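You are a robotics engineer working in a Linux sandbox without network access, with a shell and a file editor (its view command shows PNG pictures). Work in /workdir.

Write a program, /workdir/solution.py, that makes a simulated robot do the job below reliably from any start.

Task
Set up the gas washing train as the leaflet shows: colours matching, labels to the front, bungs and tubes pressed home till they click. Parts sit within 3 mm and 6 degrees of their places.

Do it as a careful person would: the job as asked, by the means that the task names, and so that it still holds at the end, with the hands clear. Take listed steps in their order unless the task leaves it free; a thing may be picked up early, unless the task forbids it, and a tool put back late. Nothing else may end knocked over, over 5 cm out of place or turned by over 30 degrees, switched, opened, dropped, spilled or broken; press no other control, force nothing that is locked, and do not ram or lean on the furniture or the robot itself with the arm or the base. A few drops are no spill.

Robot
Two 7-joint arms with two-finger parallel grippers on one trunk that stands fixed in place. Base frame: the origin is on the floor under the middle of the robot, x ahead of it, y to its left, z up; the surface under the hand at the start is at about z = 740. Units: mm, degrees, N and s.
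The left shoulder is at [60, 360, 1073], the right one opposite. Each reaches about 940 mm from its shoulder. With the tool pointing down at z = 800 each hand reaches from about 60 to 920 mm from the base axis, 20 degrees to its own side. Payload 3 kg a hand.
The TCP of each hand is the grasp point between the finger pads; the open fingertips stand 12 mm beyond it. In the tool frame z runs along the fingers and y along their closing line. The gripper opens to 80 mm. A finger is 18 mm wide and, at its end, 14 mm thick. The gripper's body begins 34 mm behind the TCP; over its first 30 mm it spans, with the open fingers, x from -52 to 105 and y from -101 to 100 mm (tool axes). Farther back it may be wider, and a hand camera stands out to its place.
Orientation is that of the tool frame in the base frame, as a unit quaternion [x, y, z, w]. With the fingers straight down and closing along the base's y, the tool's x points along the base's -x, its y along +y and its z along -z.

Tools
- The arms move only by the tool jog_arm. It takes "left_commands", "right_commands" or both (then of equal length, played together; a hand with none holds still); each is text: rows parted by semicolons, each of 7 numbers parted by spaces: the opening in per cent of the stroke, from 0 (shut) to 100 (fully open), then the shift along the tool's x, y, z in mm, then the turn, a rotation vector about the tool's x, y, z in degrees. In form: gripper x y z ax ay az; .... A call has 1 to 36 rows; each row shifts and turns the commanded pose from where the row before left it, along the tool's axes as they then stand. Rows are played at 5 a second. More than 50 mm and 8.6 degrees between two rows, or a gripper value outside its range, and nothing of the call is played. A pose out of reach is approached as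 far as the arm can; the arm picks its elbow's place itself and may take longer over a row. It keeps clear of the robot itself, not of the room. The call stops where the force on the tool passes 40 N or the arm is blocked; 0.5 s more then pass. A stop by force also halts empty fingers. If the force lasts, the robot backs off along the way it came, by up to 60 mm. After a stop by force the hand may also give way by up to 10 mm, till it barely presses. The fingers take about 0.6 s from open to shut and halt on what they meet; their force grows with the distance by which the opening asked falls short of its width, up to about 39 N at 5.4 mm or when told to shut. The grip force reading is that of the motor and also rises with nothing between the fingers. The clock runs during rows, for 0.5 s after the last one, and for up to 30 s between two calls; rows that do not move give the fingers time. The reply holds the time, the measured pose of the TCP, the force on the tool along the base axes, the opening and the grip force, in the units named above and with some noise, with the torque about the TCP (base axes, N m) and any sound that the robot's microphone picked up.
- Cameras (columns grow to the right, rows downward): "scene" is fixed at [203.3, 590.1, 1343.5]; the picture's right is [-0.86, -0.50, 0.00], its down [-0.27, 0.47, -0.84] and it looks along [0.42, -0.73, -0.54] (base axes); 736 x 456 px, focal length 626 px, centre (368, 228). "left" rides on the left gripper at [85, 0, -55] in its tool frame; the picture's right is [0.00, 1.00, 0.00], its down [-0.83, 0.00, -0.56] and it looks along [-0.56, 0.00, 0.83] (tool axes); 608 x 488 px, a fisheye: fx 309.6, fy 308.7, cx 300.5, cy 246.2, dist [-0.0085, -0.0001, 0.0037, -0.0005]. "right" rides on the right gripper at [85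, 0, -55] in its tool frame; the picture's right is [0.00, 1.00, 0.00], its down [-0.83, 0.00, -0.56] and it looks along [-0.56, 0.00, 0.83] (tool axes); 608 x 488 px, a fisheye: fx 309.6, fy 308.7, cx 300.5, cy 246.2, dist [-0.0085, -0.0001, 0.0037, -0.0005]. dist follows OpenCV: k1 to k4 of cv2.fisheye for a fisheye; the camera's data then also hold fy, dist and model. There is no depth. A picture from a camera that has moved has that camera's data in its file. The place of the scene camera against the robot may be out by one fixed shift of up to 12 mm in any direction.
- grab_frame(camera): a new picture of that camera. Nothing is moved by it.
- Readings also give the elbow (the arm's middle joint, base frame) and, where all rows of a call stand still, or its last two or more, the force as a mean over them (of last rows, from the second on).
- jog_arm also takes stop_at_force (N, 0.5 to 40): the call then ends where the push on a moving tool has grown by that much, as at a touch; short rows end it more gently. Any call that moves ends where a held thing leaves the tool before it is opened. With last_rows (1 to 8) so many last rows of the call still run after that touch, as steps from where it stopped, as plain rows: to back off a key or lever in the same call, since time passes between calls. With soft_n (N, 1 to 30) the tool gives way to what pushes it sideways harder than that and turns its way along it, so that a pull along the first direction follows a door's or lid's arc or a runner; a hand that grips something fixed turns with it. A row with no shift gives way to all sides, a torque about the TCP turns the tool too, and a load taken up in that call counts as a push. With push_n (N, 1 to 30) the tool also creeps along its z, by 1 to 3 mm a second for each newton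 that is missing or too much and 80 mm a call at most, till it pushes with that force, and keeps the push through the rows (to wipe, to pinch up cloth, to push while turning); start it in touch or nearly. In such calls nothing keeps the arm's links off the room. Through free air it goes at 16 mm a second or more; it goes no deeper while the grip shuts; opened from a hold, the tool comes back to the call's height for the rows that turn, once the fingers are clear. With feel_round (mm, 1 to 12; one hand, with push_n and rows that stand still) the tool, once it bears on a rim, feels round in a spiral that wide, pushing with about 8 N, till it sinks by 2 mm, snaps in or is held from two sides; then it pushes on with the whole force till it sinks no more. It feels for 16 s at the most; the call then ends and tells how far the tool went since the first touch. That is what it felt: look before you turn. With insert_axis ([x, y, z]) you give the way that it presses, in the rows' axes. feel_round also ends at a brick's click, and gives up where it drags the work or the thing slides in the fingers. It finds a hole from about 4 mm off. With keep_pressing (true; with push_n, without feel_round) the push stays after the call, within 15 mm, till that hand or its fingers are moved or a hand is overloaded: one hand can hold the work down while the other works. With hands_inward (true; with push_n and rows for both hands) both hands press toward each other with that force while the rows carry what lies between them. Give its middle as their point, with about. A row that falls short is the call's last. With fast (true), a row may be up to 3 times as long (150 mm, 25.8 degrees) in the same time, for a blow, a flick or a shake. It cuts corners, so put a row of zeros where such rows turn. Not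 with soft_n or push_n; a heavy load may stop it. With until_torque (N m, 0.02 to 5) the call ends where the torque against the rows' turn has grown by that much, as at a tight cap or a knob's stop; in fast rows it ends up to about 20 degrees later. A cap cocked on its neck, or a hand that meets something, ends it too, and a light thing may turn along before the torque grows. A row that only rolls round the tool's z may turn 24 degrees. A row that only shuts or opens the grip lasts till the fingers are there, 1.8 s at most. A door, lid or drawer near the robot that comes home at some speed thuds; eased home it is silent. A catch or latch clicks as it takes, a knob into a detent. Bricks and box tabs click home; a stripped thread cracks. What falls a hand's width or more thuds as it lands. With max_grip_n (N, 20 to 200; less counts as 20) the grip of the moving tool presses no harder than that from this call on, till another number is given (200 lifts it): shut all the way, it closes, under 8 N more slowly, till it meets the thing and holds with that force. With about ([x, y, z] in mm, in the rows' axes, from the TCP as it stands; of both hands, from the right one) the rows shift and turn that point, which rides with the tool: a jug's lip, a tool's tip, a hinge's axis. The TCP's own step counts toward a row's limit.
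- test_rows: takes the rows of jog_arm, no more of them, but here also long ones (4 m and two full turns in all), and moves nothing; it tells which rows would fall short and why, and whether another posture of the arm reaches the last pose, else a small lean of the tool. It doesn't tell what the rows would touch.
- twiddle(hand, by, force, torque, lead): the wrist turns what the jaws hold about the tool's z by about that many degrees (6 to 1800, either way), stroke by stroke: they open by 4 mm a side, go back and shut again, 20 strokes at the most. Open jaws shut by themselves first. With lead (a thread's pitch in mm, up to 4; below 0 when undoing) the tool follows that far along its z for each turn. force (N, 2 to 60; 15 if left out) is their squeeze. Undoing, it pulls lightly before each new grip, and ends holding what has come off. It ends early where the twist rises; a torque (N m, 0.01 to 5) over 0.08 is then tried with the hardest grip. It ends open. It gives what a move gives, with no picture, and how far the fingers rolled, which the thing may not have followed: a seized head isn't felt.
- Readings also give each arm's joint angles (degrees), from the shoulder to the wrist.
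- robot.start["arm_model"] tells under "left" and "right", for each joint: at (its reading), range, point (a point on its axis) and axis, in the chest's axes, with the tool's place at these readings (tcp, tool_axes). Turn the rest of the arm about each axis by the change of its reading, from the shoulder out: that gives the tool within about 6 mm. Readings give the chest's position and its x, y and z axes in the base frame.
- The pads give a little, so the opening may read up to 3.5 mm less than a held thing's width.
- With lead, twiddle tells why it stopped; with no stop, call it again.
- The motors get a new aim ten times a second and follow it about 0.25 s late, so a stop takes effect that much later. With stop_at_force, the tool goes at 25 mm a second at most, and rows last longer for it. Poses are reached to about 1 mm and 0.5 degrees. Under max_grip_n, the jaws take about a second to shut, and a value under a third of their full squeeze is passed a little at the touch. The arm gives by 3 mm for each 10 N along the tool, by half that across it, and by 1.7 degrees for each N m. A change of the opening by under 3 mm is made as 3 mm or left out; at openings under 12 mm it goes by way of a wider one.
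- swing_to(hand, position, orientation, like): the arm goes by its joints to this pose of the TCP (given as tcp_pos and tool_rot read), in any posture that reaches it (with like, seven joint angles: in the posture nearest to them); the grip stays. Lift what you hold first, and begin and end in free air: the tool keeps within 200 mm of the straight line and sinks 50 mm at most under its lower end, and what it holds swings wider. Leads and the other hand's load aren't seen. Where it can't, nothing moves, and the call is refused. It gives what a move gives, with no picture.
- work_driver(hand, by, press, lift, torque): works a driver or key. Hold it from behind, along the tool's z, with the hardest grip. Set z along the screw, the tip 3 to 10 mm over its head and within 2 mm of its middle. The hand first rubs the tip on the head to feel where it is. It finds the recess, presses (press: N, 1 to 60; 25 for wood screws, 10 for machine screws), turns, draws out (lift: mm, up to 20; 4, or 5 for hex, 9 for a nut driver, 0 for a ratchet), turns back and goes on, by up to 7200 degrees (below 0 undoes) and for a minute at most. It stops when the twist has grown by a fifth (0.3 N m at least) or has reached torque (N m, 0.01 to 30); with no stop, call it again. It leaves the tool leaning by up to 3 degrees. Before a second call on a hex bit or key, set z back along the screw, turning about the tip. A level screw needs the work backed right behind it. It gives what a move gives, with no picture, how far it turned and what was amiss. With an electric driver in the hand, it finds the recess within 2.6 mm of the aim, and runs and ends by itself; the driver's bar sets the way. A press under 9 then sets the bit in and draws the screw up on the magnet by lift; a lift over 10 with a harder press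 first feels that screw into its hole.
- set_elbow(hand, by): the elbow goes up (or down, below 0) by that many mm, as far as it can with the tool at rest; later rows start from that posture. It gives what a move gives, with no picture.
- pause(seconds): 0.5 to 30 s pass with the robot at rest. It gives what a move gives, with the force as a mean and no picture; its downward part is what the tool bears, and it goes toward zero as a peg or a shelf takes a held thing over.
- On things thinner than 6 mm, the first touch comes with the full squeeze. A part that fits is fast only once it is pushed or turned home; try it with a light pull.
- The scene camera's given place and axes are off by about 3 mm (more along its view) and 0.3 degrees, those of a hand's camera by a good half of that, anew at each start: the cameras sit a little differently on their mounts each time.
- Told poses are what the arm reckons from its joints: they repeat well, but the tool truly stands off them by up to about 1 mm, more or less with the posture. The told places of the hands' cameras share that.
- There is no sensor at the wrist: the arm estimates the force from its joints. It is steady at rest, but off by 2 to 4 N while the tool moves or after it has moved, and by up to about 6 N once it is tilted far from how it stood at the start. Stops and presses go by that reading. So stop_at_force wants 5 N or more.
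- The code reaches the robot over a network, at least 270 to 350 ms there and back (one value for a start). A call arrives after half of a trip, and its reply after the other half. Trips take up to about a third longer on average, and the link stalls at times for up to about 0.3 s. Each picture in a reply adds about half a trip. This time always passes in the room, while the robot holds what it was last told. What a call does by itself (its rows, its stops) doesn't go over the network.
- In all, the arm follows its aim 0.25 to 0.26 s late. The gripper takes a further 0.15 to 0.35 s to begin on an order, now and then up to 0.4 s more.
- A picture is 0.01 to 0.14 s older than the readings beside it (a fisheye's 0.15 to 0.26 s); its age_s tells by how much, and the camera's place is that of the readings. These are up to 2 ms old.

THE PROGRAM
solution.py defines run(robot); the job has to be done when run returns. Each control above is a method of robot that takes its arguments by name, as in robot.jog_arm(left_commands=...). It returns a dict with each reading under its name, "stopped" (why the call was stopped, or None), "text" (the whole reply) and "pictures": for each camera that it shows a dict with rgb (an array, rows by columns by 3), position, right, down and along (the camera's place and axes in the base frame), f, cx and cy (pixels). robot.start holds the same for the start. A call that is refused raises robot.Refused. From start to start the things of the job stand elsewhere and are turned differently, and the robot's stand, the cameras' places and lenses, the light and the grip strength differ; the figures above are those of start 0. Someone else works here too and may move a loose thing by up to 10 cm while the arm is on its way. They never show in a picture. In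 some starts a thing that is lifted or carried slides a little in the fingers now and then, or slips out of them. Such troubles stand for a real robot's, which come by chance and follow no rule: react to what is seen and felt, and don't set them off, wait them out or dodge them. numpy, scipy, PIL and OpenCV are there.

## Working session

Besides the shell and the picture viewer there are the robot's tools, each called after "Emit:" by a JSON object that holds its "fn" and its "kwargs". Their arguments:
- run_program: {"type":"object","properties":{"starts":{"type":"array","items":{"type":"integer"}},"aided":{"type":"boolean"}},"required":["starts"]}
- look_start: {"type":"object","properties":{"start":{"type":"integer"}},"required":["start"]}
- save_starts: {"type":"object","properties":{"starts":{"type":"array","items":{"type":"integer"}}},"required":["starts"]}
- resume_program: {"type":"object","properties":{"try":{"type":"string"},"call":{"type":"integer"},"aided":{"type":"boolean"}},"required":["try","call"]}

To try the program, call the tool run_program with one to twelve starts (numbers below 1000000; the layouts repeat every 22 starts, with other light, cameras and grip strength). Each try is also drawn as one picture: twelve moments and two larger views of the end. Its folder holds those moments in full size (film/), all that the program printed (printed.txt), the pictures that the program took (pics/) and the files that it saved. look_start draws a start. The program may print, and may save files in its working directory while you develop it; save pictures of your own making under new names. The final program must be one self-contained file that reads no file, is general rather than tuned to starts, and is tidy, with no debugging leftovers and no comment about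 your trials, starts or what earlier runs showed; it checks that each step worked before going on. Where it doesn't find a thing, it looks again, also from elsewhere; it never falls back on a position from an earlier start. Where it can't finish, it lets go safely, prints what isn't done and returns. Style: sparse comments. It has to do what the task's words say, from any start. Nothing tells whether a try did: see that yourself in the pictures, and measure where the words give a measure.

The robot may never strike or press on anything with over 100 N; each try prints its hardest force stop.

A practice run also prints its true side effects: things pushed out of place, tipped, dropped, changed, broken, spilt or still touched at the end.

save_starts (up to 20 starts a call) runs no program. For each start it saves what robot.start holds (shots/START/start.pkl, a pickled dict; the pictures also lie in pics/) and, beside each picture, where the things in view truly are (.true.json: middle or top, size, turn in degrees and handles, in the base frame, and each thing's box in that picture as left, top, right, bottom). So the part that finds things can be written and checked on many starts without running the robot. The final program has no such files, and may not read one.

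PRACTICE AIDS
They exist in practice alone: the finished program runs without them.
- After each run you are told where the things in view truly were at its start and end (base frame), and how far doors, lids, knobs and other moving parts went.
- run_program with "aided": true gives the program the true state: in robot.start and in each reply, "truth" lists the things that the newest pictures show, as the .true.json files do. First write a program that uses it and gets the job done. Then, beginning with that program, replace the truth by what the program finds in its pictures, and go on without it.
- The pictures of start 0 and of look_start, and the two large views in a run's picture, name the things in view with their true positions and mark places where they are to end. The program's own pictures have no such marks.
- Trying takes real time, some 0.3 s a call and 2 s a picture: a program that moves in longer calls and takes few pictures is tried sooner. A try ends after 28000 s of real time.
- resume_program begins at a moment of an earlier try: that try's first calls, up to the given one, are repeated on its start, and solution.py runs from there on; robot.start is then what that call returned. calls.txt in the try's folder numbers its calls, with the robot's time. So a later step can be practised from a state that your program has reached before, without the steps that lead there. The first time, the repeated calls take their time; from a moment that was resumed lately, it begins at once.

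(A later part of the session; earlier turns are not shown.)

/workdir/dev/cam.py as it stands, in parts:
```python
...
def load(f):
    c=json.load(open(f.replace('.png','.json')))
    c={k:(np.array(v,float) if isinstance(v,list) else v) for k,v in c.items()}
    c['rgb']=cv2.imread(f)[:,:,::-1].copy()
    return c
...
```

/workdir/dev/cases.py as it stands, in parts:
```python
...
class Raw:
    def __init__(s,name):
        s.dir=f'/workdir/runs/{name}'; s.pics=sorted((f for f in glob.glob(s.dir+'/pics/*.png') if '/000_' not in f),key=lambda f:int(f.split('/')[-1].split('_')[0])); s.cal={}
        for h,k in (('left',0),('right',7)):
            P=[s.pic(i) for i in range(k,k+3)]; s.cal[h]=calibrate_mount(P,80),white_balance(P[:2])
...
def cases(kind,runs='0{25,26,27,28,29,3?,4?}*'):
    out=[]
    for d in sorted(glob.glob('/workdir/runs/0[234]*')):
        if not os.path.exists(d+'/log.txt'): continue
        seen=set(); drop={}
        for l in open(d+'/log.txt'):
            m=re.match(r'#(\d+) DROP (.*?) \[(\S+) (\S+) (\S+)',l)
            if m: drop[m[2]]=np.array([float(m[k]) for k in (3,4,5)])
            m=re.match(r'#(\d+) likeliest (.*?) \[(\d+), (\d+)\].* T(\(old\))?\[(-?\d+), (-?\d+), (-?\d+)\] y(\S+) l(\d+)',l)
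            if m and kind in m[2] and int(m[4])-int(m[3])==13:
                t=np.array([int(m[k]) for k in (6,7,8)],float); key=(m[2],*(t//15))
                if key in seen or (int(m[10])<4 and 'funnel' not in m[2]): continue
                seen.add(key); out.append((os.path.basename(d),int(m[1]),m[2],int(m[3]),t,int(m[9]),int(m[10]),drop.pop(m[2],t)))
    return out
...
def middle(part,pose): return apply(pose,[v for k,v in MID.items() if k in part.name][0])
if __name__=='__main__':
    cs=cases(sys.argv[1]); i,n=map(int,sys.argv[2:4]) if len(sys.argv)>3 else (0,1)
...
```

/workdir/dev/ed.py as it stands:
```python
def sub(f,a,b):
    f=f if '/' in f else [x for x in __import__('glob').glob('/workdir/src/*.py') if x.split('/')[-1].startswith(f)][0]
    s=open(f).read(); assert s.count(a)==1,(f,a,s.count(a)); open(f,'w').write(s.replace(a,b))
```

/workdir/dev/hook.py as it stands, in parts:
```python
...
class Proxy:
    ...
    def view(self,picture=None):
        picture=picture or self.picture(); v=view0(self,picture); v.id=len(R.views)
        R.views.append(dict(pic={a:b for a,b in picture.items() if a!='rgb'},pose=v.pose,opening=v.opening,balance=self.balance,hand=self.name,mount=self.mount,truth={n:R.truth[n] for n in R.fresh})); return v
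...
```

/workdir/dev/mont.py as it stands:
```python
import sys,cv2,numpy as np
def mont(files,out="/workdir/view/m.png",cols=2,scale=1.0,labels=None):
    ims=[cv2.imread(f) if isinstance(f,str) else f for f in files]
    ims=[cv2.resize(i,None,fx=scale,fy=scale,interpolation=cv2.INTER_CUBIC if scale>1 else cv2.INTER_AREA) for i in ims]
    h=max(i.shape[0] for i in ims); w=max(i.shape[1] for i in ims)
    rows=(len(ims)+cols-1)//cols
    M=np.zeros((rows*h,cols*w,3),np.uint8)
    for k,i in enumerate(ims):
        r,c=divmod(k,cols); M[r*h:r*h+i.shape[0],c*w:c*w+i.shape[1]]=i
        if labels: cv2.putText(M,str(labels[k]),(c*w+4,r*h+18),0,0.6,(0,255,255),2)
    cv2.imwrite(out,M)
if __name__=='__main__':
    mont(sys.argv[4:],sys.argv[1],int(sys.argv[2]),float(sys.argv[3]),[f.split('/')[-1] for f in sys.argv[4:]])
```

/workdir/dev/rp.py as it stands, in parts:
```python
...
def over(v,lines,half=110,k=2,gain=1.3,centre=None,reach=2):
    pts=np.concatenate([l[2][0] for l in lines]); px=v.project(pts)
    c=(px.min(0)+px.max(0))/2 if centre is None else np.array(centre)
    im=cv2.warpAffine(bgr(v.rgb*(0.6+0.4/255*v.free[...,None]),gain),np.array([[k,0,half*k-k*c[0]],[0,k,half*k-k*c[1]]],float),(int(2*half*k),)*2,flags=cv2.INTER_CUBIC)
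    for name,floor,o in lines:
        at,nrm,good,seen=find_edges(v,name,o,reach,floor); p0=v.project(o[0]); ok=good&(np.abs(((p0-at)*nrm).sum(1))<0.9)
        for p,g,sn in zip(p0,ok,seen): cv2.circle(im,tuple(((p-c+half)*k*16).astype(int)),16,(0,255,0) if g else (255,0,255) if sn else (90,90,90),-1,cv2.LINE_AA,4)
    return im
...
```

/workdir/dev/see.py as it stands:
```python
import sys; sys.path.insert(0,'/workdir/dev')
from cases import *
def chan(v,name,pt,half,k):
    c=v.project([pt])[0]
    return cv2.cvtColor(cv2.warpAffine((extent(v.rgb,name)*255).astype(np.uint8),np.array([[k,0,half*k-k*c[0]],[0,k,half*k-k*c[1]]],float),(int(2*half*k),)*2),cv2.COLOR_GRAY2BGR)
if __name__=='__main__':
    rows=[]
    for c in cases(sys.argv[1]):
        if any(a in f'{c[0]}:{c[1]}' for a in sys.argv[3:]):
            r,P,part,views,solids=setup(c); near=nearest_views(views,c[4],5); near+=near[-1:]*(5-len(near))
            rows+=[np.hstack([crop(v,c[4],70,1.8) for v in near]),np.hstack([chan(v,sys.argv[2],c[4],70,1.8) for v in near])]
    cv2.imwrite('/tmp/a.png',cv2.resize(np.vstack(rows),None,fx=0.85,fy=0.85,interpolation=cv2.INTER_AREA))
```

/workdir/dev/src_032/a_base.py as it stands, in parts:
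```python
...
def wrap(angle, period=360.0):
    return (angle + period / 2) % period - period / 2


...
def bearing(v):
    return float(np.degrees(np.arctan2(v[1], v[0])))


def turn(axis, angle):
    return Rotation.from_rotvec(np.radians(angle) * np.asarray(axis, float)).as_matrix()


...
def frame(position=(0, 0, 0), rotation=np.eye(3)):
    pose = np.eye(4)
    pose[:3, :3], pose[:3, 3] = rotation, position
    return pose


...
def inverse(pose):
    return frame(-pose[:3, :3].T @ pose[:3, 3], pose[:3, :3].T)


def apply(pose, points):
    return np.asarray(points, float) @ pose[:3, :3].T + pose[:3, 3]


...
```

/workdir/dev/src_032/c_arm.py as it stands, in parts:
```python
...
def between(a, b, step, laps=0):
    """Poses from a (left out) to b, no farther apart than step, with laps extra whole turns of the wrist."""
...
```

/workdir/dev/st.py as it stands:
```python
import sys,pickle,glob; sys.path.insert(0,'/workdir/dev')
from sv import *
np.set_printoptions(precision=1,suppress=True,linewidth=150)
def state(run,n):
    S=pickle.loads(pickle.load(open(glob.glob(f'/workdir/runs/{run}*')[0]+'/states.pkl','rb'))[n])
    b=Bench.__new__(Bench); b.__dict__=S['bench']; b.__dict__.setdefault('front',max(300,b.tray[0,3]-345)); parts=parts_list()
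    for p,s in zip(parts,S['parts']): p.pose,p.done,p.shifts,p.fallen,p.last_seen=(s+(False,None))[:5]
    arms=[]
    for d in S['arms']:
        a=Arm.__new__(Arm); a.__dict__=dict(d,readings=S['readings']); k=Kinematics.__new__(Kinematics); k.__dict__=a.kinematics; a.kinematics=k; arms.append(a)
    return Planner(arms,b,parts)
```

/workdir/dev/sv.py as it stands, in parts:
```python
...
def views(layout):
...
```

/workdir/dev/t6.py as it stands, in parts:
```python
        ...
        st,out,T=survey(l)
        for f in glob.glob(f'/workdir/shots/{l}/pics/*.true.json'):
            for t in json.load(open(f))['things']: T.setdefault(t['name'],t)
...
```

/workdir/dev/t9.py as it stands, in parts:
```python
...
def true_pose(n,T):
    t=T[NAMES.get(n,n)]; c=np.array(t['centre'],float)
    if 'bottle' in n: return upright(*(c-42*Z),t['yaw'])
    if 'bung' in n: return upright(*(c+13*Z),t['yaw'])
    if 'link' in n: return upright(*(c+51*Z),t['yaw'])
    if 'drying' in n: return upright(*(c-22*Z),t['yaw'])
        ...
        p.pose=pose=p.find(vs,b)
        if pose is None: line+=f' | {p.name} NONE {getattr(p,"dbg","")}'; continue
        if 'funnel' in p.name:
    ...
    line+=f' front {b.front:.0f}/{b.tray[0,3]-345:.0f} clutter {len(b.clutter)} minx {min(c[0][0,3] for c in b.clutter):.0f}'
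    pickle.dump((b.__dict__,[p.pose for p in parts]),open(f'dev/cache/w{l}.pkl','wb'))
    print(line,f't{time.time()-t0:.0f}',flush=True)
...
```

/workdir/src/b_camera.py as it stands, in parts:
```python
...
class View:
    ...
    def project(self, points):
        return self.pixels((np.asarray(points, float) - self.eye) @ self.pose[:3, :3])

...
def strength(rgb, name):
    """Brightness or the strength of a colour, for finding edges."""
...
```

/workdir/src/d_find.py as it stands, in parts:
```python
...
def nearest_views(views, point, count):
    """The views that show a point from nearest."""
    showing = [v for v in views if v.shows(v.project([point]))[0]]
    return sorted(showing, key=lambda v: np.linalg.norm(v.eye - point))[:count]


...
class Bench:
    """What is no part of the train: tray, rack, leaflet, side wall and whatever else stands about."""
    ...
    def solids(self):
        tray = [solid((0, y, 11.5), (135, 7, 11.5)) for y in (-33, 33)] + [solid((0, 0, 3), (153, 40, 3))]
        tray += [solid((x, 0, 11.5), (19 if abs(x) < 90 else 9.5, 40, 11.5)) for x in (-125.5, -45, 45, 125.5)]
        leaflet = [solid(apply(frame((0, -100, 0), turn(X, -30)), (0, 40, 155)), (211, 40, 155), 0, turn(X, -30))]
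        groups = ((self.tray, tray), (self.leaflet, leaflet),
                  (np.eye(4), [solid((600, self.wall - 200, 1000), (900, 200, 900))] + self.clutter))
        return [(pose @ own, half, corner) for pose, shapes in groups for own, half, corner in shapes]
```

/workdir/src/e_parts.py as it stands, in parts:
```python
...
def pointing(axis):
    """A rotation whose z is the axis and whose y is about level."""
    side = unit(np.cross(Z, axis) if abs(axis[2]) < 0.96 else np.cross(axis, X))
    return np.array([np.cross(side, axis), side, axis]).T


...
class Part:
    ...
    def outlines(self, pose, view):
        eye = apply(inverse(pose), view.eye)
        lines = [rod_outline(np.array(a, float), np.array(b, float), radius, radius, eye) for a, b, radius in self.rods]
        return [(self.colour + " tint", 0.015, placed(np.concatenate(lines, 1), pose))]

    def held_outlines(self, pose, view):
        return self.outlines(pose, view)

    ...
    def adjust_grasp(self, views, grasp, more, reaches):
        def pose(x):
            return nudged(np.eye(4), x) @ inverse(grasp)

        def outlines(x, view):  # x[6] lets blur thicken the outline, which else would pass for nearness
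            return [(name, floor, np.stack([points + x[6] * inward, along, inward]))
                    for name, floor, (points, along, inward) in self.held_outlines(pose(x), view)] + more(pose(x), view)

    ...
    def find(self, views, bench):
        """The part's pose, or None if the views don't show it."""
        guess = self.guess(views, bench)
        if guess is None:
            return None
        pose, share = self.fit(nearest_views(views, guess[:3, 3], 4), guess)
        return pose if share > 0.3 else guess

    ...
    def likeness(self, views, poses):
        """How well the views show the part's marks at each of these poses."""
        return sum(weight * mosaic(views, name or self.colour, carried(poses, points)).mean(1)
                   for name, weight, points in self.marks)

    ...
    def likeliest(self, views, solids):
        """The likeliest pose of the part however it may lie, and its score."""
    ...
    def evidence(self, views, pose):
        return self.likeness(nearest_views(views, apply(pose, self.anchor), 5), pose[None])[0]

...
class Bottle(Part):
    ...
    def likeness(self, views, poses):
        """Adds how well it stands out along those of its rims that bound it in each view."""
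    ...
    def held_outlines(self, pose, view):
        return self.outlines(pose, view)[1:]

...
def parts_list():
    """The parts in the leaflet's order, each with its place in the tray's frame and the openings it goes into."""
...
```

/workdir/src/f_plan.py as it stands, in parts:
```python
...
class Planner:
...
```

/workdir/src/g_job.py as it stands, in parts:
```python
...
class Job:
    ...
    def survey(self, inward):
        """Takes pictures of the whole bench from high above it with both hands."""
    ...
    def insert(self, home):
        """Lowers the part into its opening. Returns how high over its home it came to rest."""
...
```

View /tmp/a.png

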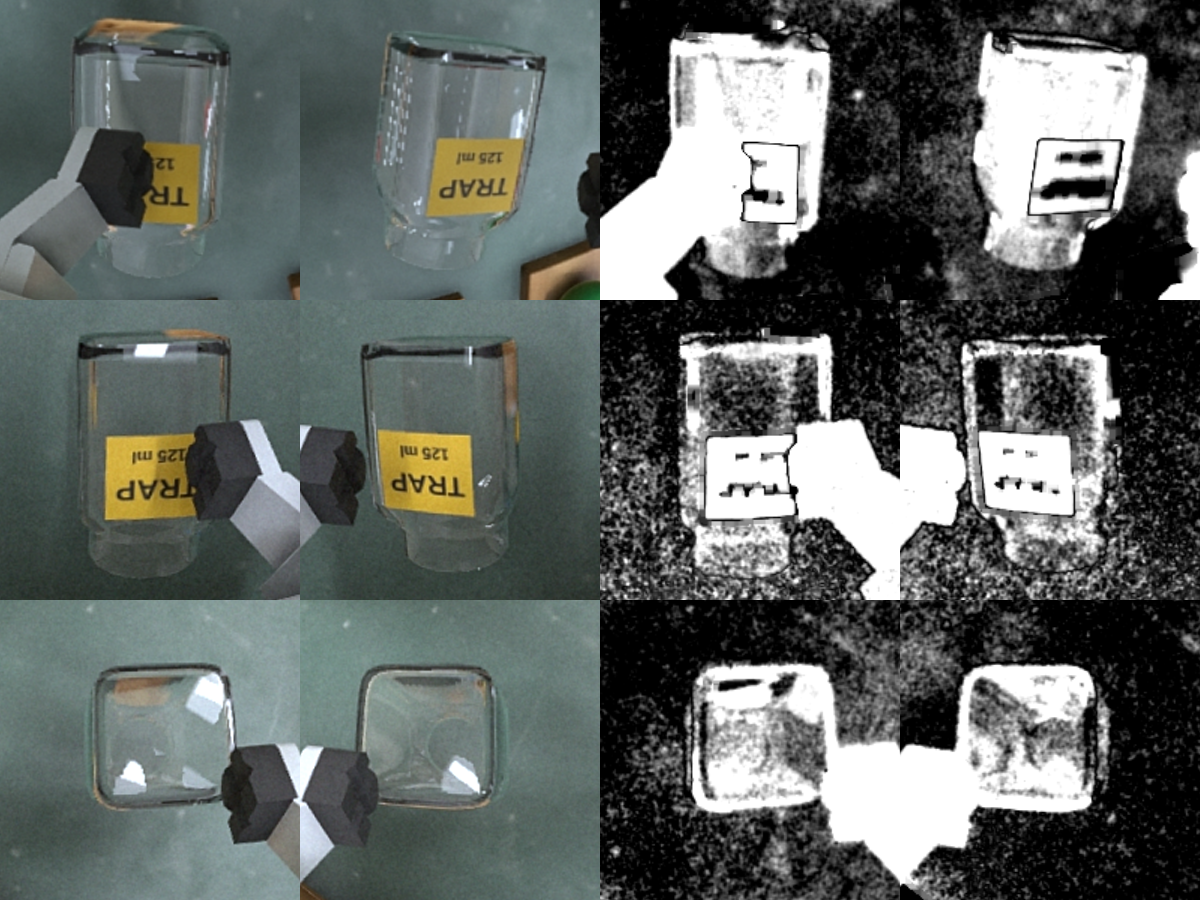

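```bash
cd /workdir && export OMP_NUM_THREADS=1 OPENBLAS_NUM_THREADS=1 && ./lg 033_start152 360 421 170 | cut -c1-170 | head -50; cat > dev/t71.py <<'EOF'
import sys; sys.path.insert(0,'/workdir/dev')
from see import *
r=Run('033_start152')
F=r.of('refit','funnel'); f=F[0]; p=r.parts['thistle funnel']
vs=[r.view(i) for i in f[2]]
near=nearest_views([r.view(i) for i in range(82,96)],f[3][:3,3],2)
rows=[np.hstack([bgr(v.rgb,1.2) for v in vs]),np.hstack([over(v,p.outlines(f[3],v),152,2,centre=v.project([f[3][:3,3]])[0]) for v in near])]
cv2.imwrite('/tmp/a.png',np.vstack(rows))
EOF
python3 dev/t71.py
```

```text
360 jog r  p[439.7,-349.8,1100.0] w80.2 F[-0.3,1.5,-0.3]  
#360 likeliest thistle funnel [65,78] [750.7 -28.4 753.2 y-140.8 l88.8] 1.00 usual [746.2 -32.1 755.0 y39.1 l89.5] 
#360 search rboD bboD yboD rbuD bbuD ybuD bliD yliD tfuF dtu.
#360 === MOVE tubing rack left aside 0.34 tool [785.2 61.8 822.0 y90.2 l180.0] to [805.2 61.8 822.0 y90.2 l180.0] cpu127
361 jog l  p[747.2,61.5,896.8] w80.2 F[0.4,3.8,-0.9]  
363 jog l  p[805.5,61.5,897.4] w80.2 F[-1.0,1.2,-1.9]  
#364 refit tubing rack 2 [784.9 57.7 740.0 y-90.0 l0.0] 1.00 0.97 
365 jog l  p[805.6,61.9,897.2] w39.9 F[-1.0,0.7,-1.6]  
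366 jog l  p[785.1,57.9,897.1] w39.9 F[-0.4,1.5,-2.4]  
367 jog l stop=12 p[784.8,58.2,847.6] w39.9 F[-0.5,-0.1,-1.2]  
#368 refit tubing rack 3 [784.9 57.6 740.0 y-90.0 l0.0] 1.00 0.42 
369 jog l stop=9 p[784.7,57.7,822.3] w39.9 F[-0.4,1.4,-1.0]  
370 jog l  p[784.9,57.8,822.3] w23.9 F[0.0,1.8,-1.4]  
371 jog l stop=14 p[784.9,57.8,822.3] w23.9 F[-0.1,1.8,-1.3]  
372 jog l stop=15 p[805.5,62.2,822.2] w23.9 F[-2.8,-1.2,-3.0]  
373 jog l  p[805.5,62.2,822.3] w35.0 F[-3.0,-0.9,-3.0]  
374 jog l  p[805.2,62.1,897.1] w35.0 F[-0.6,1.8,-2.1]  
375 jog l  p[805.3,62.0,897.3] w44.8 F[-0.6,1.7,-2.1]  
376 jog l stop=14 p[803.2,63.0,973.0] w44.8 F[-0.9,2.2,-1.8]  
377 jog l  p[792.3,73.2,977.4] w44.8 F[-0.9,-1.5,-1.3]  
378 swi l  p[792.7,73.2,977.7] w44.8 F[0.9,3.0,-1.9]  
#378 REFUSED jog_arm row 1 steps farther than a row can; nothing moved
#378 !!! TROUBLE the arm was stopped on its way
379 jog l  p[792.6,73.5,977.4] w54.7 F[0.5,3.0,-1.6]  
380 jog l stop=14 p[790.5,74.1,1044.5] w54.7 F[0.3,3.1,-0.6]  
381 jog l  p[439.6,350.3,1099.2] w54.7 F[1.6,-0.7,-3.2]  
382 jog l  p[479.9,329.4,990.6] w79.8 F[0.1,1.1,-1.7]  
384 jog l  p[480.5,91.5,990.2] w79.8 F[-0.5,2.4,-2.5]  
386 jog l  p[659.8,69.1,990.9] w79.8 F[0.7,0.2,-0.8]  
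388 jog l  p[660.1,328.7,988.9] w79.8 F[0.7,1.0,1.2]  
390 jog l  p[789.5,290.2,989.3] w79.8 F[-1.5,0.3,-2.2]  
392 jog l  p[780.4,111.0,990.4] w79.8 F[-0.3,2.3,-3.1]  
394 jog l  p[599.5,330.3,989.1] w79.8 F[0.5,1.0,-0.1]  
396 jog l  p[459.5,348.4,1085.4] w79.8 F[1.3,1.1,-0.7]  
397 swi l  p[459.8,347.9,1086.2] w79.8 F[-0.1,0.8,-2.3]  
398 jog l  p[439.6,350.1,1100.6] w79.8 F[-0.7,4.1,-2.3]  
399 jog r  p[480.2,-329.8,991.1] w80.2 F[-2.0,1.8,1.9]  
401 jog r  p[481.0,-91.7,989.8] w80.2 F[-0.6,2.2,1.5]  
403 jog r  p[660.6,-68.9,990.5] w80.2 F[-1.0,-0.2,0.8]  
405 jog r  p[659.6,-330.3,990.8] w80.2 F[-1.4,1.6,2.0]  
407 jog r  p[790.5,-290.1,990.3] w80.2 F[-1.2,0.4,1.8]  
409 jog r  p[780.6,-110.3,990.1] w80.2 F[-1.4,0.7,0.8]  
411 jog r  p[600.3,-328.5,989.3] w80.2 F[-2.1,1.5,-0.1]  
413 jog r  p[509.4,-341.3,1051.7] w80.2 F[-0.2,2.6,-0.6]  
414 swi r  p[509.8,-340.6,1051.6] w80.2 F[-1.4,1.4,2.5]  
415 jog r  p[440.8,-349.9,1099.9] w80.2 F[0.1,0.3,0.7]  
#415 likeliest thistle funnel [82,95] [752.6 -30.4 752.5 y-142.9 l88.0] 0.99 usual [753.0 -30.8 750.1 y-144.0 l85.0] 
#415 search rboD bboD yboD rbuD bbuD ybuD bliD yliD tfu. dtu.
#415 === MOVE thistle funnel right aside 9.66 tool [703.6 -70.4 763.7 y-27.3 l158.1] to [472.9 6.7 763.7 y26.7 l158.1] cpu142
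416 jog r  p[734.7,-72.2,837.1] w80.2 F[-1.9,0.9,1.1]  
```

View /tmp/a.png

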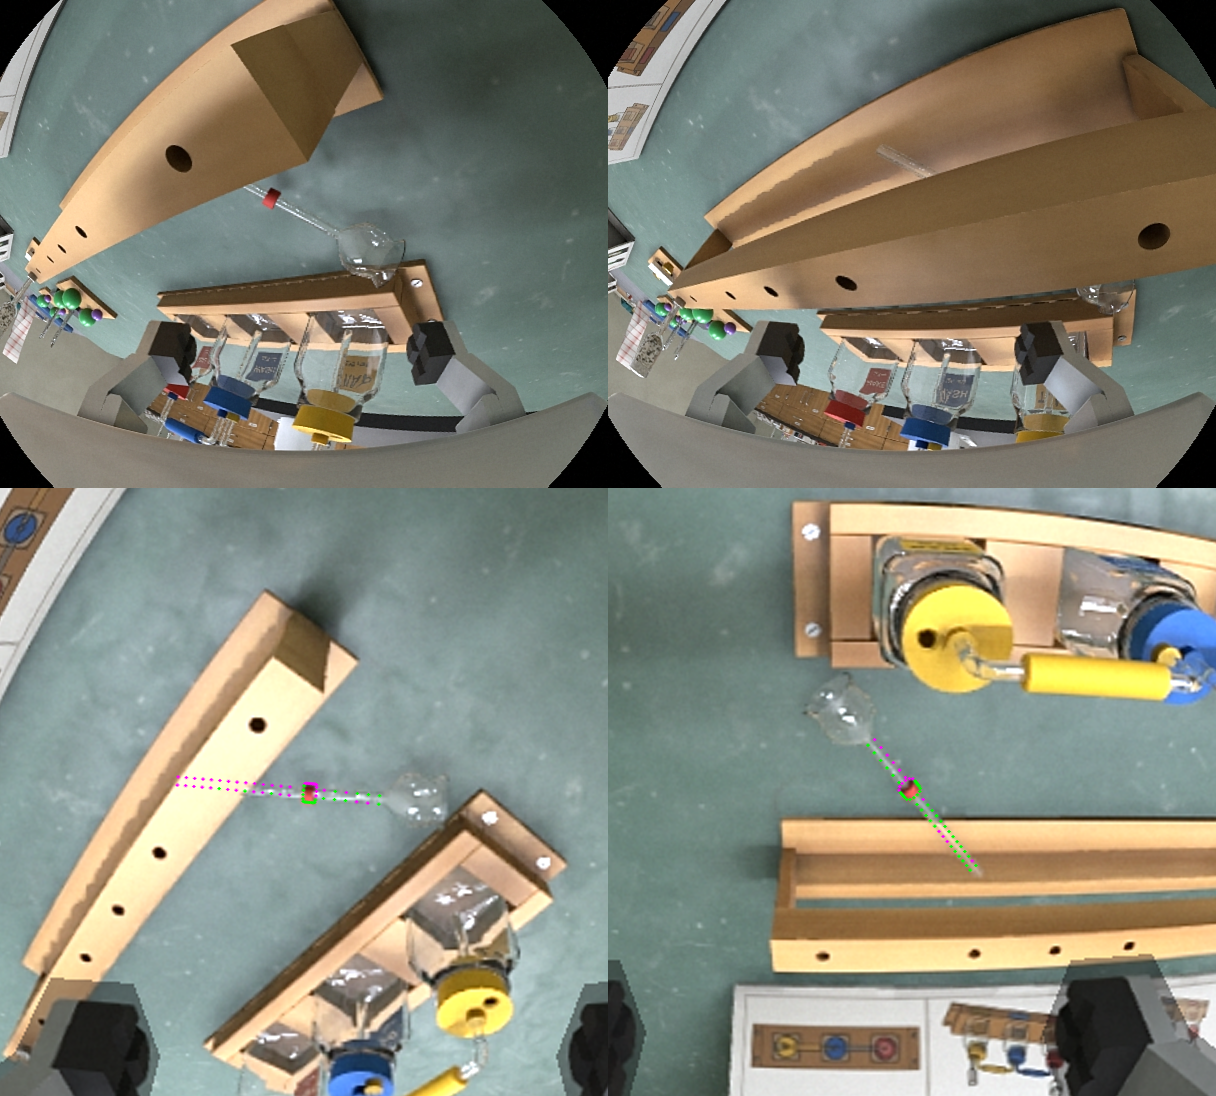

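```bash
cd /workdir && grep -n "MOVE yellow bo\|TROUBLE\|held yellow bo\|refit yellow bo" runs/033_start156/log.txt | cut -d: -f2- | cut -c1-170 | head -48; grep "held red bo\|refit red bo" runs/033_start158/log.txt | cut -c1-170
```

```text
#138 === MOVE yellow bottle left fit 3.76 tool [485.2 261.7 797.0 y23.5 l180.0] to [684.8 -29.6 803.0 y-179.8 l180.0] cpu59
#142 refit yellow bottle 2 [485.8 261.5 740.0 y113.4 l0.0] 0.70 0.91 
#146 refit yellow bottle 3 [485.8 261.3 740.0 y113.4 l0.0] 0.68 0.78 
#158 held yellow bottle 2 [-0.1, -0.0, -0.1, 0.1, -0.1, 0.2] tip [-0.2, -0.1, -0.1] 1.00
#160 !!! TROUBLE the yellow bottle slid in the fingers
#160 held yellow bottle 1 [1.6, 0.3, -2.1, -0.4, -2.7, 1.2] tip [-1.1, 0.6, -2.2] 0.82
#210 === MOVE yellow bottle left fit 5.27 tool [554.0 244.2 797.0 y31.3 l180.0] to [684.8 -29.6 803.0 y-179.8 l180.0] cpu95
#214 refit yellow bottle 2 [554.0 244.3 740.0 y121.2 l0.0] 0.75 0.94 
#218 refit yellow bottle 3 [554.0 244.2 740.0 y121.3 l0.0] 0.71 0.78 
#231 held yellow bottle 2 [-0.0, -0.1, 0.3, -0.2, 0.1, -0.2] tip [0.0, 0.1, 0.3] 1.00
#233 !!! TROUBLE the yellow bottle slid in the fingers
#233 held yellow bottle 1 [1.6, 0.3, -2.1, -0.6, -2.9, 1.3] tip [-1.3, 0.8, -2.1] 0.82
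#283 === MOVE yellow bottle left aside 4.24 tool [554.0 244.5 820.0 y91.9 l180.0] to [506.0 -130.0 820.0 y120.0 l180.0] cpu120
#287 refit yellow bottle 2 [553.5 244.9 740.0 y120.9 l0.0] 0.80 0.96 
#291 refit yellow bottle 3 [553.6 244.8 740.0 y121.0 l0.0] 0.63 0.77 
#302 === MOVE yellow bottle left fit 7.24 tool [506.0 -130.0 797.0 y60.0 l180.0] to [684.8 -29.6 803.0 y-179.8 l180.0] cpu122
#306 refit yellow bottle 2 [506.5 -130.1 740.0 y150.2 l0.0] 0.76 0.90 
#310 refit yellow bottle 3 [506.4 -130.2 740.0 y150.0 l0.0] 0.72 0.76 
#320 held yellow bottle 2 [-0.4, -0.1, 0.1, -0.3, 0.0, -0.0] tip [-0.4, 0.2, 0.1] 0.99
#322 !!! TROUBLE the yellow bottle slid in the fingers
#322 held yellow bottle 1 [1.6, 0.3, -1.9, -0.8, -2.8, 1.2] tip [-1.2, 1.0, -2.0] 0.79
#368 === MOVE yellow bottle left fit 9.24 tool [505.9 -130.7 797.0 y62.3 l180.0] to [684.8 -29.6 803.0 y-179.8 l180.0] cpu136
#373 refit yellow bottle 2 [505.5 -129.6 740.0 y149.8 l0.0] 0.78 0.93 
#377 refit yellow bottle 3 [505.4 -129.6 740.0 y149.6 l0.0] 0.61 0.71 
#387 held yellow bottle 2 [-0.5, -0.1, -0.1, 0.2, 0.0, -0.1] tip [-0.5, -0.2, -0.1] 1.00
#389 !!! TROUBLE the yellow bottle slid in the fingers
#389 held yellow bottle 1 [1.6, 0.3, -2.0, -0.4, -3.2, 1.2] tip [-1.6, 0.6, -2.1] 0.74
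#434 === MOVE yellow bottle left fit 11.24 tool [506.2 -130.5 797.0 y60.8 l180.0] to [684.8 -29.6 803.0 y-179.8 l180.0] cpu151
#438 refit yellow bottle 2 [505.8 -129.8 740.0 y149.8 l0.0] 0.74 0.93 
#442 refit yellow bottle 3 [505.8 -129.8 740.0 y149.7 l0.0] 0.71 0.75 
#452 held yellow bottle 2 [-0.0, -0.0, -0.2, 0.3, 0.2, -0.1] tip [0.2, -0.3, -0.2] 0.97
#454 !!! TROUBLE the yellow bottle slid in the fingers
#454 held yellow bottle 1 [1.7, 0.3, -2.1, -0.3, -2.5, 1.4] tip [-0.9, 0.6, -2.1] 0.79
#500 === MOVE yellow bottle left fit 13.24 tool [506.5 -131.9 797.0 y61.4 l180.0] to [684.8 -29.6 803.0 y-179.8 l180.0] cpu165
#505 refit yellow bottle 2 [505.6 -130.7 740.0 y149.2 l0.0] 0.73 0.93 
#509 refit yellow bottle 3 [505.9 -130.8 740.0 y149.4 l0.0] 0.72 0.75 
#519 held yellow bottle 2 [-0.2, -0.1, 0.3, 0.3, 0.0, 0.1] tip [-0.2, -0.4, 0.3] 0.99
#521 !!! TROUBLE the yellow bottle slid in the fingers
#521 held yellow bottle 1 [1.7, 0.3, -2.1, -0.5, -3.0, 1.2] tip [-1.3, 0.7, -2.2] 0.89
#567 === MOVE yellow bottle left fit 15.24 tool [507.0 -132.4 797.0 y60.9 l180.0] to [684.8 -29.6 803.0 y-179.8 l180.0] cpu180
#572 refit yellow bottle 2 [506.7 -131.1 740.0 y149.5 l0.0] 0.76 0.94 
#576 refit yellow bottle 3 [506.6 -131.1 740.0 y149.5 l0.0] 0.72 0.78 
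#586 held yellow bottle 2 [-0.5, -0.1, -0.1, -0.0, -0.2, -0.1] tip [-0.7, -0.0, -0.1] 1.00
#588 !!! TROUBLE the yellow bottle slid in the fingers
#588 held yellow bottle 1 [1.6, 0.3, -2.1, -0.3, -2.9, 1.3] tip [-1.2, 0.6, -2.2] 0.84
#632 === MOVE yellow bottle left fit 17.24 tool [507.4 -131.3 797.0 y61.2 l180.0] to [684.8 -29.6 803.0 y-179.8 l180.0] cpu196
#636 refit yellow bottle 2 [507.1 -130.7 740.0 y149.6 l0.0] 0.80 0.93 
#640 refit yellow bottle 3 [507.1 -130.8 740.0 y149.6 l0.0] 0.73 0.72 
#68 refit red bottle 2 [475.7 31.3 740.0 y79.5 l0.0] 0.70 0.93 
#72 refit red bottle 3 [475.8 31.3 740.0 y79.5 l0.0] 0.67 0.79 
#84 held red bottle 2 [3.8, -0.1, 3.5, 1.1, 6.0, -1.1] tip [9.9, -1.2, 3.2] 0.64
#135 refit red bottle 2 [477.9 33.9 740.0 y79.8 l0.0] 0.72 0.90 
#139 refit red bottle 3 [477.9 33.9 740.0 y79.7 l0.0] 0.69 0.74 
#152 held red bottle 2 [-0.1, -0.1, 0.0, -0.1, -0.0, -0.3] tip [-0.1, -0.0, 0.0] 1.00
#154 held red bottle 1 [0.0, -0.0, 0.0, 0.0, 0.1, 0.0] tip [0.1, -0.0, 0.0] 1.00
```

```bash
cd /workdir && export OMP_NUM_THREADS=1 OPENBLAS_NUM_THREADS=1 && cat > dev/t72.py <<'EOF'
import sys; sys.path.insert(0,'/workdir/dev')
from see import *
r=Run('033_start156')
F=r.of('held','yellow bottle'); p=r.parts['yellow bottle']; rows=[]
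f=F[1]; v=r.view(f[2][0],True); g,(g2,s)=f[3],f[4]
c=v.project([apply(inverse(g),(0,-25,43))])[0]
def ch(v,name):
    a=strength(v.rgb,name); k=3;half=65
    return cv2.cvtColor(cv2.warpAffine(np.uint8(np.clip(a*200+60,0,255)),np.array([[k,0,half*k-k*c[0]],[0,k,half*k-k*c[1]]],float),(int(2*half*k),)*2),cv2.COLOR_GRAY2BGR)
rows.append(np.hstack([over(v,p.held_outlines(inverse(x),v),65,3,centre=c) for x in (g,g2)]+[ch(v,'yellowness')]))
r=Run('033_start158'); f=r.of('held','red bottle')[0]; p=r.parts['red bottle'];g,(g2,s)=f[3],f[4]
v=r.view(f[2][1],True)
rows.append(np.hstack([over(v,p.held_outlines(inverse(x),v),65,3,centre=c) for x in (g,g2)]+[ch(v,'redness')]))
cv2.imwrite('/tmp/a.png',np.vstack(rows))
EOF
python3 dev/t72.py; ./lg 033_start156 925 1002 | grep -c . ; grep "MOVE\|TROUBLE\|held yellow bo" runs/033_start156/log.txt | sed -n '28,40p' | cut -c1-150
```

```text
85
#521 !!! TROUBLE the yellow bottle slid in the fingers
#521 held yellow bottle 1 [1.7, 0.3, -2.1, -0.5, -3.0, 1.2] tip [-1.3, 0.7, -2.2] 0.89
#567 === MOVE yellow bottle left fit 15.24 tool [507.0 -132.4 797.0 y60.9 l180.0] to [684.8 -29.6 803.0 y-179.8 l180.0] cpu180
#586 held yellow bottle 2 [-0.5, -0.1, -0.1, -0.0, -0.2, -0.1] tip [-0.7, -0.0, -0.1] 1.00
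#588 !!! TROUBLE the yellow bottle slid in the fingers
#588 held yellow bottle 1 [1.6, 0.3, -2.1, -0.3, -2.9, 1.3] tip [-1.2, 0.6, -2.2] 0.84
#632 === MOVE yellow bottle left fit 17.24 tool [507.4 -131.3 797.0 y61.2 l180.0] to [684.8 -29.6 803.0 y-179.8 l180.0] cpu196
#650 held yellow bottle 2 [0.0, 0.0, -0.3, 0.2, -0.1, 0.1] tip [-0.1, -0.2, -0.3] 0.99
#652 !!! TROUBLE the yellow bottle slid in the fingers
#652 held yellow bottle 1 [1.6, 0.3, -2.1, -0.2, -2.6, 1.2] tip [-1.0, 0.5, -2.2] 0.87
#698 === MOVE yellow bottle left fit 19.24 tool [508.6 -131.0 797.0 y61.3 l180.0] to [684.8 -29.6 803.0 y-179.8 l180.0] cpu213
#717 held yellow bottle 2 [-0.2, -0.0, 0.2, 0.1, 0.1, -0.1] tip [-0.1, -0.2, 0.2] 1.00
#719 held yellow bottle 1 [-0.1, -0.0, 0.2, -0.1, 0.1, -0.1] tip [-0.0, 0.1, 0.2] 1.00
```

View /tmp/a.png

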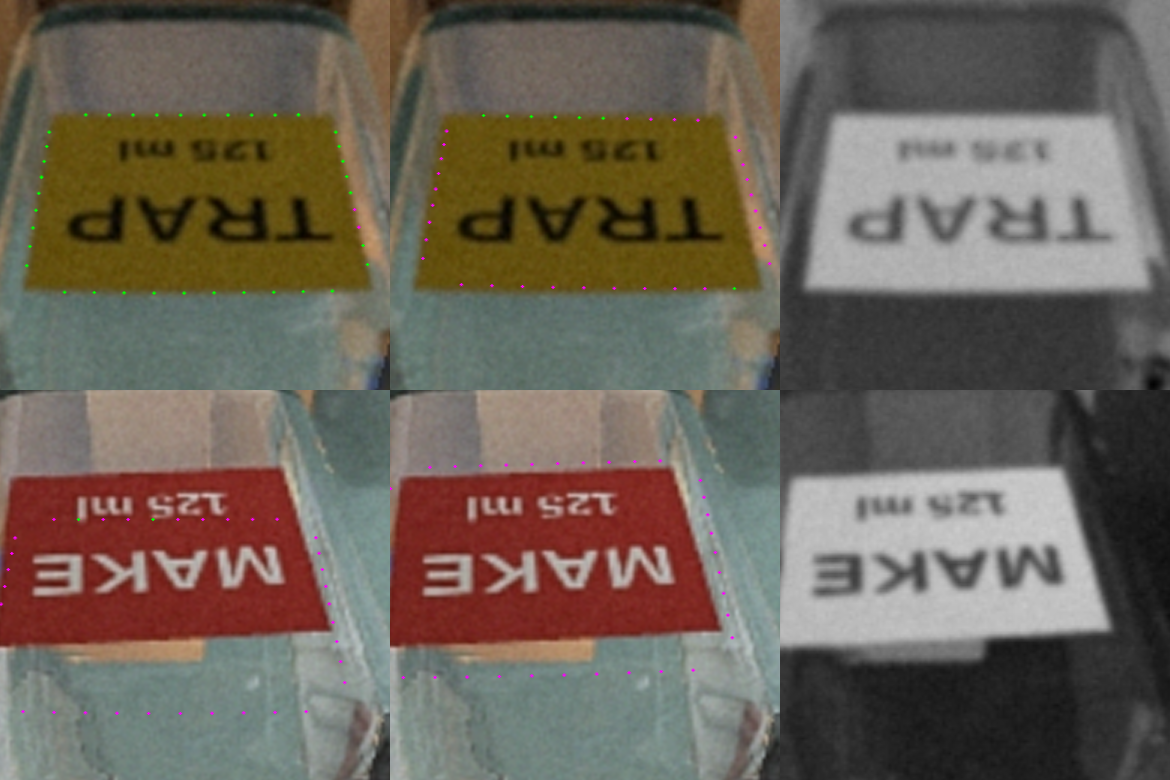

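```bash
cd /workdir && export OMP_NUM_THREADS=1 OPENBLAS_NUM_THREADS=1 && cat dev/sv.py; python3 - <<'EOF'
import sys; sys.path.insert(0,'/workdir/dev')
from sv import *
import pickle
for l in (20,21,0,1,2):
    vs,T=views(l); t=T['thistle funnel']; print(l,t['centre'],t['yaw'],T['generator bottle']['centre'])
EOF
ls runs | sed 's/_start.*//' | uniq -c | tail -12; df -h /workdir | tail -1
```

```text
import pickle, glob, sys, json
sys.path.insert(0,'/workdir'); sys.path.insert(0,'/workdir/dev')
import numpy as np, cv2
from mont import mont
def survey(layout):
    f=glob.glob(f'/workdir/runs/01[01]_start{22+layout}/survey.pkl')[0]
    return pickle.load(open(f,'rb'))
import os
def src(*names):
    import glob
    g={}
    for f in sorted(glob.glob('/workdir/src/*.py')):
        exec(compile(open(f).read(),f,'exec'),g)
    return g
G=src(); globals().update({k:v for k,v in G.items() if not k.startswith('__')})
def told_pose(picture):
    u, _, vt = np.linalg.svd(np.array([picture["right"], picture["down"], picture["along"]], float).T)
    return frame(picture["position"], u @ vt)
def views(layout):
    st,out,truth=survey(layout)
    for f in glob.glob(f'/workdir/shots/{layout}/pics/*.true.json'):
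        for t in json.load(open(f))['things']: truth.setdefault(t['name'],t)
    res=[]
    for h in HANDS:
        pics=[o for o in out if o[0]==h]
        cf=f'/workdir/dev/cache/m{layout}{h}.npy'
        if not os.path.exists(cf): np.save(cf,calibrate_mount([o[1] for o in pics[:3]],pics[0][3]))
        m=np.load(cf)
        p0=frame(st[h+'_tcp_pos'],Rotation.from_quat(st[h+'_tool_rot']).as_matrix())
        tm=inverse(p0)@told_pose(st['pictures'][h])
        bal=white_balance([o[1] for o in pics[:2]])
        res+=[View(o[1],told_pose(o[1])@inverse(tm)@m,o[3],bal,h) for o in pics]
    return res,truth
def bgr(rgb,gain=1.3): return np.clip(rgb[:,:,::-1]*gain,0,255).astype(np.uint8).copy()
def draw(v,lines,centre=None,half=70,k=4,gain=1.3):
    pts=np.concatenate([l[2][0] for l in lines]); px=v.project(pts)
    c=(px.min(0)+px.max(0))/2 if centre is None else centre
    M=np.array([[k,0,half*k-k*c[0]],[0,k,half*k-k*c[1]]],float)
    im=cv2.warpAffine(bgr(v.rgb,gain),M,(2*half*k,2*half*k),flags=cv2.INTER_CUBIC)
    for p in px: cv2.circle(im,tuple(((p-c+half)*k*16).astype(int)),20,(255,0,255),-1,cv2.LINE_AA,4)
    return im
20 [753.0, -29.0, 752.0] 39.0 [546.0, 4.0, 782.0]
21 [777.0, -315.0, 749.0] -61.0 [561.0, 53.0, 782.0]
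0 [610.0, 106.0, 751.0] -161.0 [520.0, -145.0, 782.0]
1 [728.0, 61.0, 749.0] -9.0 [867.0, -29.0, 782.0]
2 [642.0, 12.0, 766.0] -42.0 [631.0, -322.0, 782.0]
      8 022
      6 023
      8 024
     12 025
      4 026
     12 027
     11 028
      1 029
      8 030
      8 031
      8 032
      8 033
/dev/vda        252G  8.0G   74G  10% /
```

```bash
cd /workdir && export OMP_NUM_THREADS=1 OPENBLAS_NUM_THREADS=1 && cat > dev/t73.py <<'EOF'
"""usual finders on all recorded first surveys"""
import sys; sys.path.insert(0,'/workdir/dev')
from cases import *
from t9 import true_pose
def firsts():
    out=[]
    for d in sorted(glob.glob('/workdir/runs/0[234]*')):
        n=os.path.basename(d)
        if int(n[:3])<24 or not os.path.exists(d+'/log.txt') or not open(d+'/log.txt').readline().startswith('1 '): continue
        if len(glob.glob(d+'/pics/*.png'))>17: out.append(n)
    return out
def truth(n):
    l=int(n.split('start')[1])%22; T=dict(survey(l)[2])
    for f in glob.glob(f'/workdir/shots/{l}/pics/*.true.json'):
        for t in json.load(open(f))['things']: T.setdefault(t['name'],t)
    return l,T
def fun_err(pose,T):
    t=T['thistle funnel']; return np.linalg.norm((apply(pose,(0,0,-0.5))-t['centre'])[:2]),wrap(bearing(pose[:,2])-t['yaw']-180)
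if __name__=='__main__':
  for n in firsts()[int(sys.argv[1])::2]:
    try: r=Raw(n); vs=[r.view(i) for i in range(14)]
    except Exception as e: print(n,'ERR',e); continue
    l,T=truth(n); b=Bench(vs); parts=parts_list(); line=''
    for p in parts:
        p.pose=p.find(vs,b)
        if p.pose is None: line+=f' | {p.name} NONE'
        elif 'funnel' in p.name:
            e=fun_err(p.pose,T)
            if e[0]>4 or abs(e[1])>6: line+=f' | funnel {e[0]:.0f} {e[1]:.0f}'
        else:
            tp=true_pose(p.name,T); e=np.r_[(p.pose-tp)[:2,3],wrap(bearing(p.pose[:,0])-bearing(tp[:,0]))*(not p.round)]
            if np.abs(e[:2]).max()>4 or abs(e[2])>8: line+=f" | {p.name} {e.round()}"
    p=parts[8]; pose,s=p.likeliest(vs,Planner([],b,parts).solids(None,p)); e=fun_err(pose,T) if pose is not None else (99,99)
    ev=p.evidence(vs,pose)-p.evidence(vs,p.pose) if p.pose is not None and pose is not None else 9
    if e[0]>4 or abs(e[1])>6 or 'funnel' in line: line+=f' || anyhow {e[0]:.0f} {e[1]:.0f} s{s:.2f} ev{ev:.2f}'
    print(n,l,line,flush=True)
EOF
(python3 dev/t73.py 0 > /tmp/a.txt 2>&1 &); timeout 570 python3 dev/t73.py 1 > /tmp/b.txt 2>&1; cat /tmp/a.txt /tmp/b.txt | wc -l;  cat /tmp/a.txt /tmp/b.txt | grep "|\|ERR\|rror"
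```

```text
36
024_start59 15  || anyhow 274 101 s0.54 ev-0.51
024_start61 17  || anyhow 424 139 s0.31 ev-0.42
024_start63 19  | funnel 3 73 || anyhow 2 73 s1.07 ev0.09
024_start67 1  | funnel 1 -73 || anyhow 1 -73 s1.09 ev0.01
025_start69 3  | funnel 1 72 || anyhow 0 72 s1.17 ev0.01
025_start71 5  | funnel 1 73 || anyhow 1 73 s1.15 ev0.01
025_start73 7  | funnel 0 -72 || anyhow 1 -72 s1.21 ev0.02
025_start76 10  | funnel 2 -73 || anyhow 1 -73 s1.26 ev0.02
025_start78 12  | funnel 1 73 || anyhow 621 85 s0.42 ev-0.61
026_start80 14  | funnel 1 72 || anyhow 291 76 s0.42 ev-0.51
026_start82 16  | funnel 1 -72 || anyhow 0 -73 s0.98 ev0.11
028_start112 2  | funnel 1 90 || anyhow 0 90 s1.13 ev0.01
028_start114 4  | funnel 0 -72 || anyhow 0 -73 s1.12 ev0.01
028_start116 6  | funnel 1 88 || anyhow 1 88 s0.97 ev-0.00
028_start118 8  | funnel 1 -72 || anyhow 450 -10 s0.41 ev-0.36
028_start120 10  | funnel 1 -73 || anyhow 1 -73 s1.19 ev0.01
024_start60 16  | funnel 1 -73 || anyhow 283 -155 s0.32 ev-0.44
024_start62 18  | funnel 1 78 || anyhow 725 72 s0.38 ev-0.44
024_start65 21  | funnel 1 72 || anyhow 0 72 s1.12 ev0.02
024_start74 8  | funnel 1 -73 || anyhow 457 80 s0.53 ev-0.48
025_start68 2  | funnel 1 90 || anyhow 1 90 s1.05 ev0.07
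025_start70 4  | funnel 1 -73 || anyhow 0 -73 s1.10 ev0.01
025_start72 6  | funnel 2 88 || anyhow 2 89 s1.05 ev0.01
025_start75 9  | funnel 1 -72 || anyhow 1 -72 s1.02 ev0.01
025_start77 11  | funnel 1 -73 || anyhow 555 121 s0.42 ev-0.36
025_start79 13  | funnel 1 -73 || anyhow 277 -82 s0.44 ev-0.36
026_start81 15  || anyhow 266 109 s0.40 ev-0.45
026_start83 17  || anyhow 425 139 s0.31 ev-0.37
028_start111 1  | funnel 1 -73 || anyhow 1 -73 s1.05 ev0.04
028_start113 3  | funnel 1 72 || anyhow 1 72 s1.21 ev0.01
028_start115 5  | funnel 2 73 || anyhow 1 73 s1.20 ev0.06
028_start117 7  | funnel 2 -73 || anyhow 273 -94 s0.51 ev-0.64
028_start119 9  | funnel 1 -72 || anyhow 1 -72 s0.98 ev0.04
029_start126 16  | funnel 1 -72 || anyhow 0 -72 s0.97 ev0.03
```

```bash
cd /workdir && pkill -f t73.py; export OMP_NUM_THREADS=1 OPENBLAS_NUM_THREADS=1 && PYTHONPATH=dev python3 - <<'EOF'
from ed import sub
sub('e','''    @staticmethod
    def along_stem(views, collar):''','''    def along_stem(self, views, collar):''')
sub('e','''        best = score.argmax()
        return score[best] * redness.max(), frame(collar - 3 * axes[best], pointing(axes[best]))
''','''        ways = [np.argmax(score - 9 * (k * axes @ axes[score.argmax()] < 0.85)) for k in (1, -1)]
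        poses = np.array([frame(collar - 3 * axis, pointing(axis)) for axis in axes[ways]])
        return score.max() * redness.max(), poses[np.argmax(score[ways] + self.likeness(views, poses))]
''')
sub('e','''        return self.adjust_grasp(views, grasp, more, (16, 8, 4, 2))
''','''        wide, narrow = (self.adjust_grasp(views, grasp, more, reaches) for reaches in ((16, 8, 4, 2), (3, 2)))
        return narrow if narrow[1] > wide[1] + 0.08 and not isinstance(self, Tube) else wide
''')
sub('c','''        for first in range(0, len(path), 36):
            rows, poses = [], [self.aim] + path[first:first + 36]
''','''        while path:
            path = between(self.aim, path[0], 48)[:-1] + path
            rows, poses, path = [], [self.aim] + path[:36], path[36:]
''')
EOF
cat > dev/t74.py <<'EOF'
import sys; sys.path.insert(0,'/workdir/dev')
from t73 import *
for n in firsts()[int(sys.argv[1])::2]:
    r=Raw(n); vs=[r.view(i) for i in range(14)]; l=int(n.split('start')[1])%22; ref=pickle.load(open(f'dev/cache/w{l}.pkl','rb'))[1][8]
    p=parts_list()[8]; pose=p.find(vs,None)
    if pose is None: print(n,l,'NONE'); continue
    d=np.linalg.norm((pose-ref)[:3,3]); a=wrap(bearing(pose[:,2])-bearing(ref[:,2]))
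    tw=pose@frame(p.anchor,turn(X,180))@frame(-p.anchor)
    print(n,l,f'{d:.1f} {a:.0f} b{bearing(pose[:,2]):.0f} ev {p.evidence(vs,pose):.2f} {p.evidence(vs,tw):.2f}','BAD' if d>4 or abs(a)>5 else '',flush=True)
EOF
(python3 dev/t74.py 0 > /tmp/a.txt 2>&1 &); timeout 570 python3 dev/t74.py 1 > /tmp/b.txt 2>&1; sleep 5; cat /tmp/a.txt /tmp/b.txt | wc -l;  cat /tmp/a.txt /tmp/b.txt | grep "BAD\|NONE\|rror\| 20 "; cat /tmp/a.txt /tmp/b.txt | awk '{print $7-$8, $1,$2}' | sort -n | head -5
```

```text
52
033_start152 20 5.6 176 b-142 ev 0.83 0.64 BAD
0.18 030_start151 19
0.19 033_start152 20
0.2 030_start149 17
0.2 033_start156 2
0.21 024_start74 8
```

```bash
cd /workdir && export OMP_NUM_THREADS=1 OPENBLAS_NUM_THREADS=1 && cat /tmp/a.txt /tmp/b.txt | awk '{a[$2]=a[$2]" "substr($1,1,3)} END{for(k in a) print k":"a[k]}' | sort -n | tr '\n' ';'; python3 dev/t9.py 20 | head -1; python3 dev/t12.py 20
```

```text
0: 025 028 033;1: 024 028 033;2: 028 033 025;3: 025 028 033;4: 028 033 025;5: 025 028 033;6: 028 025;7: 025 028;8: 028 024;9: 025 028;10: 025 028;11: 030 025;12: 025 030;13: 030 025;14: 026 030;15: 024 030 026;16: 026 024 029;17: 024 026 030;18: 030 024;19: 024 030;20: 033;21: 024 033;20 front 300/290 clutter 4 minx 681 t18
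20 <Fun L3 0/8 s36 w35>470,310> | R0.0 L3.2 <yBo L6 164/12>470,-10> L3.2 L1.5 R1.7 R1.5 R2.4 R0.0 L0.7[-60/42>-180/43] L0.0 t116Exception ignored on flushing sys.stdout:
BrokenPipeError: [Errno 32] Broken pipe
```

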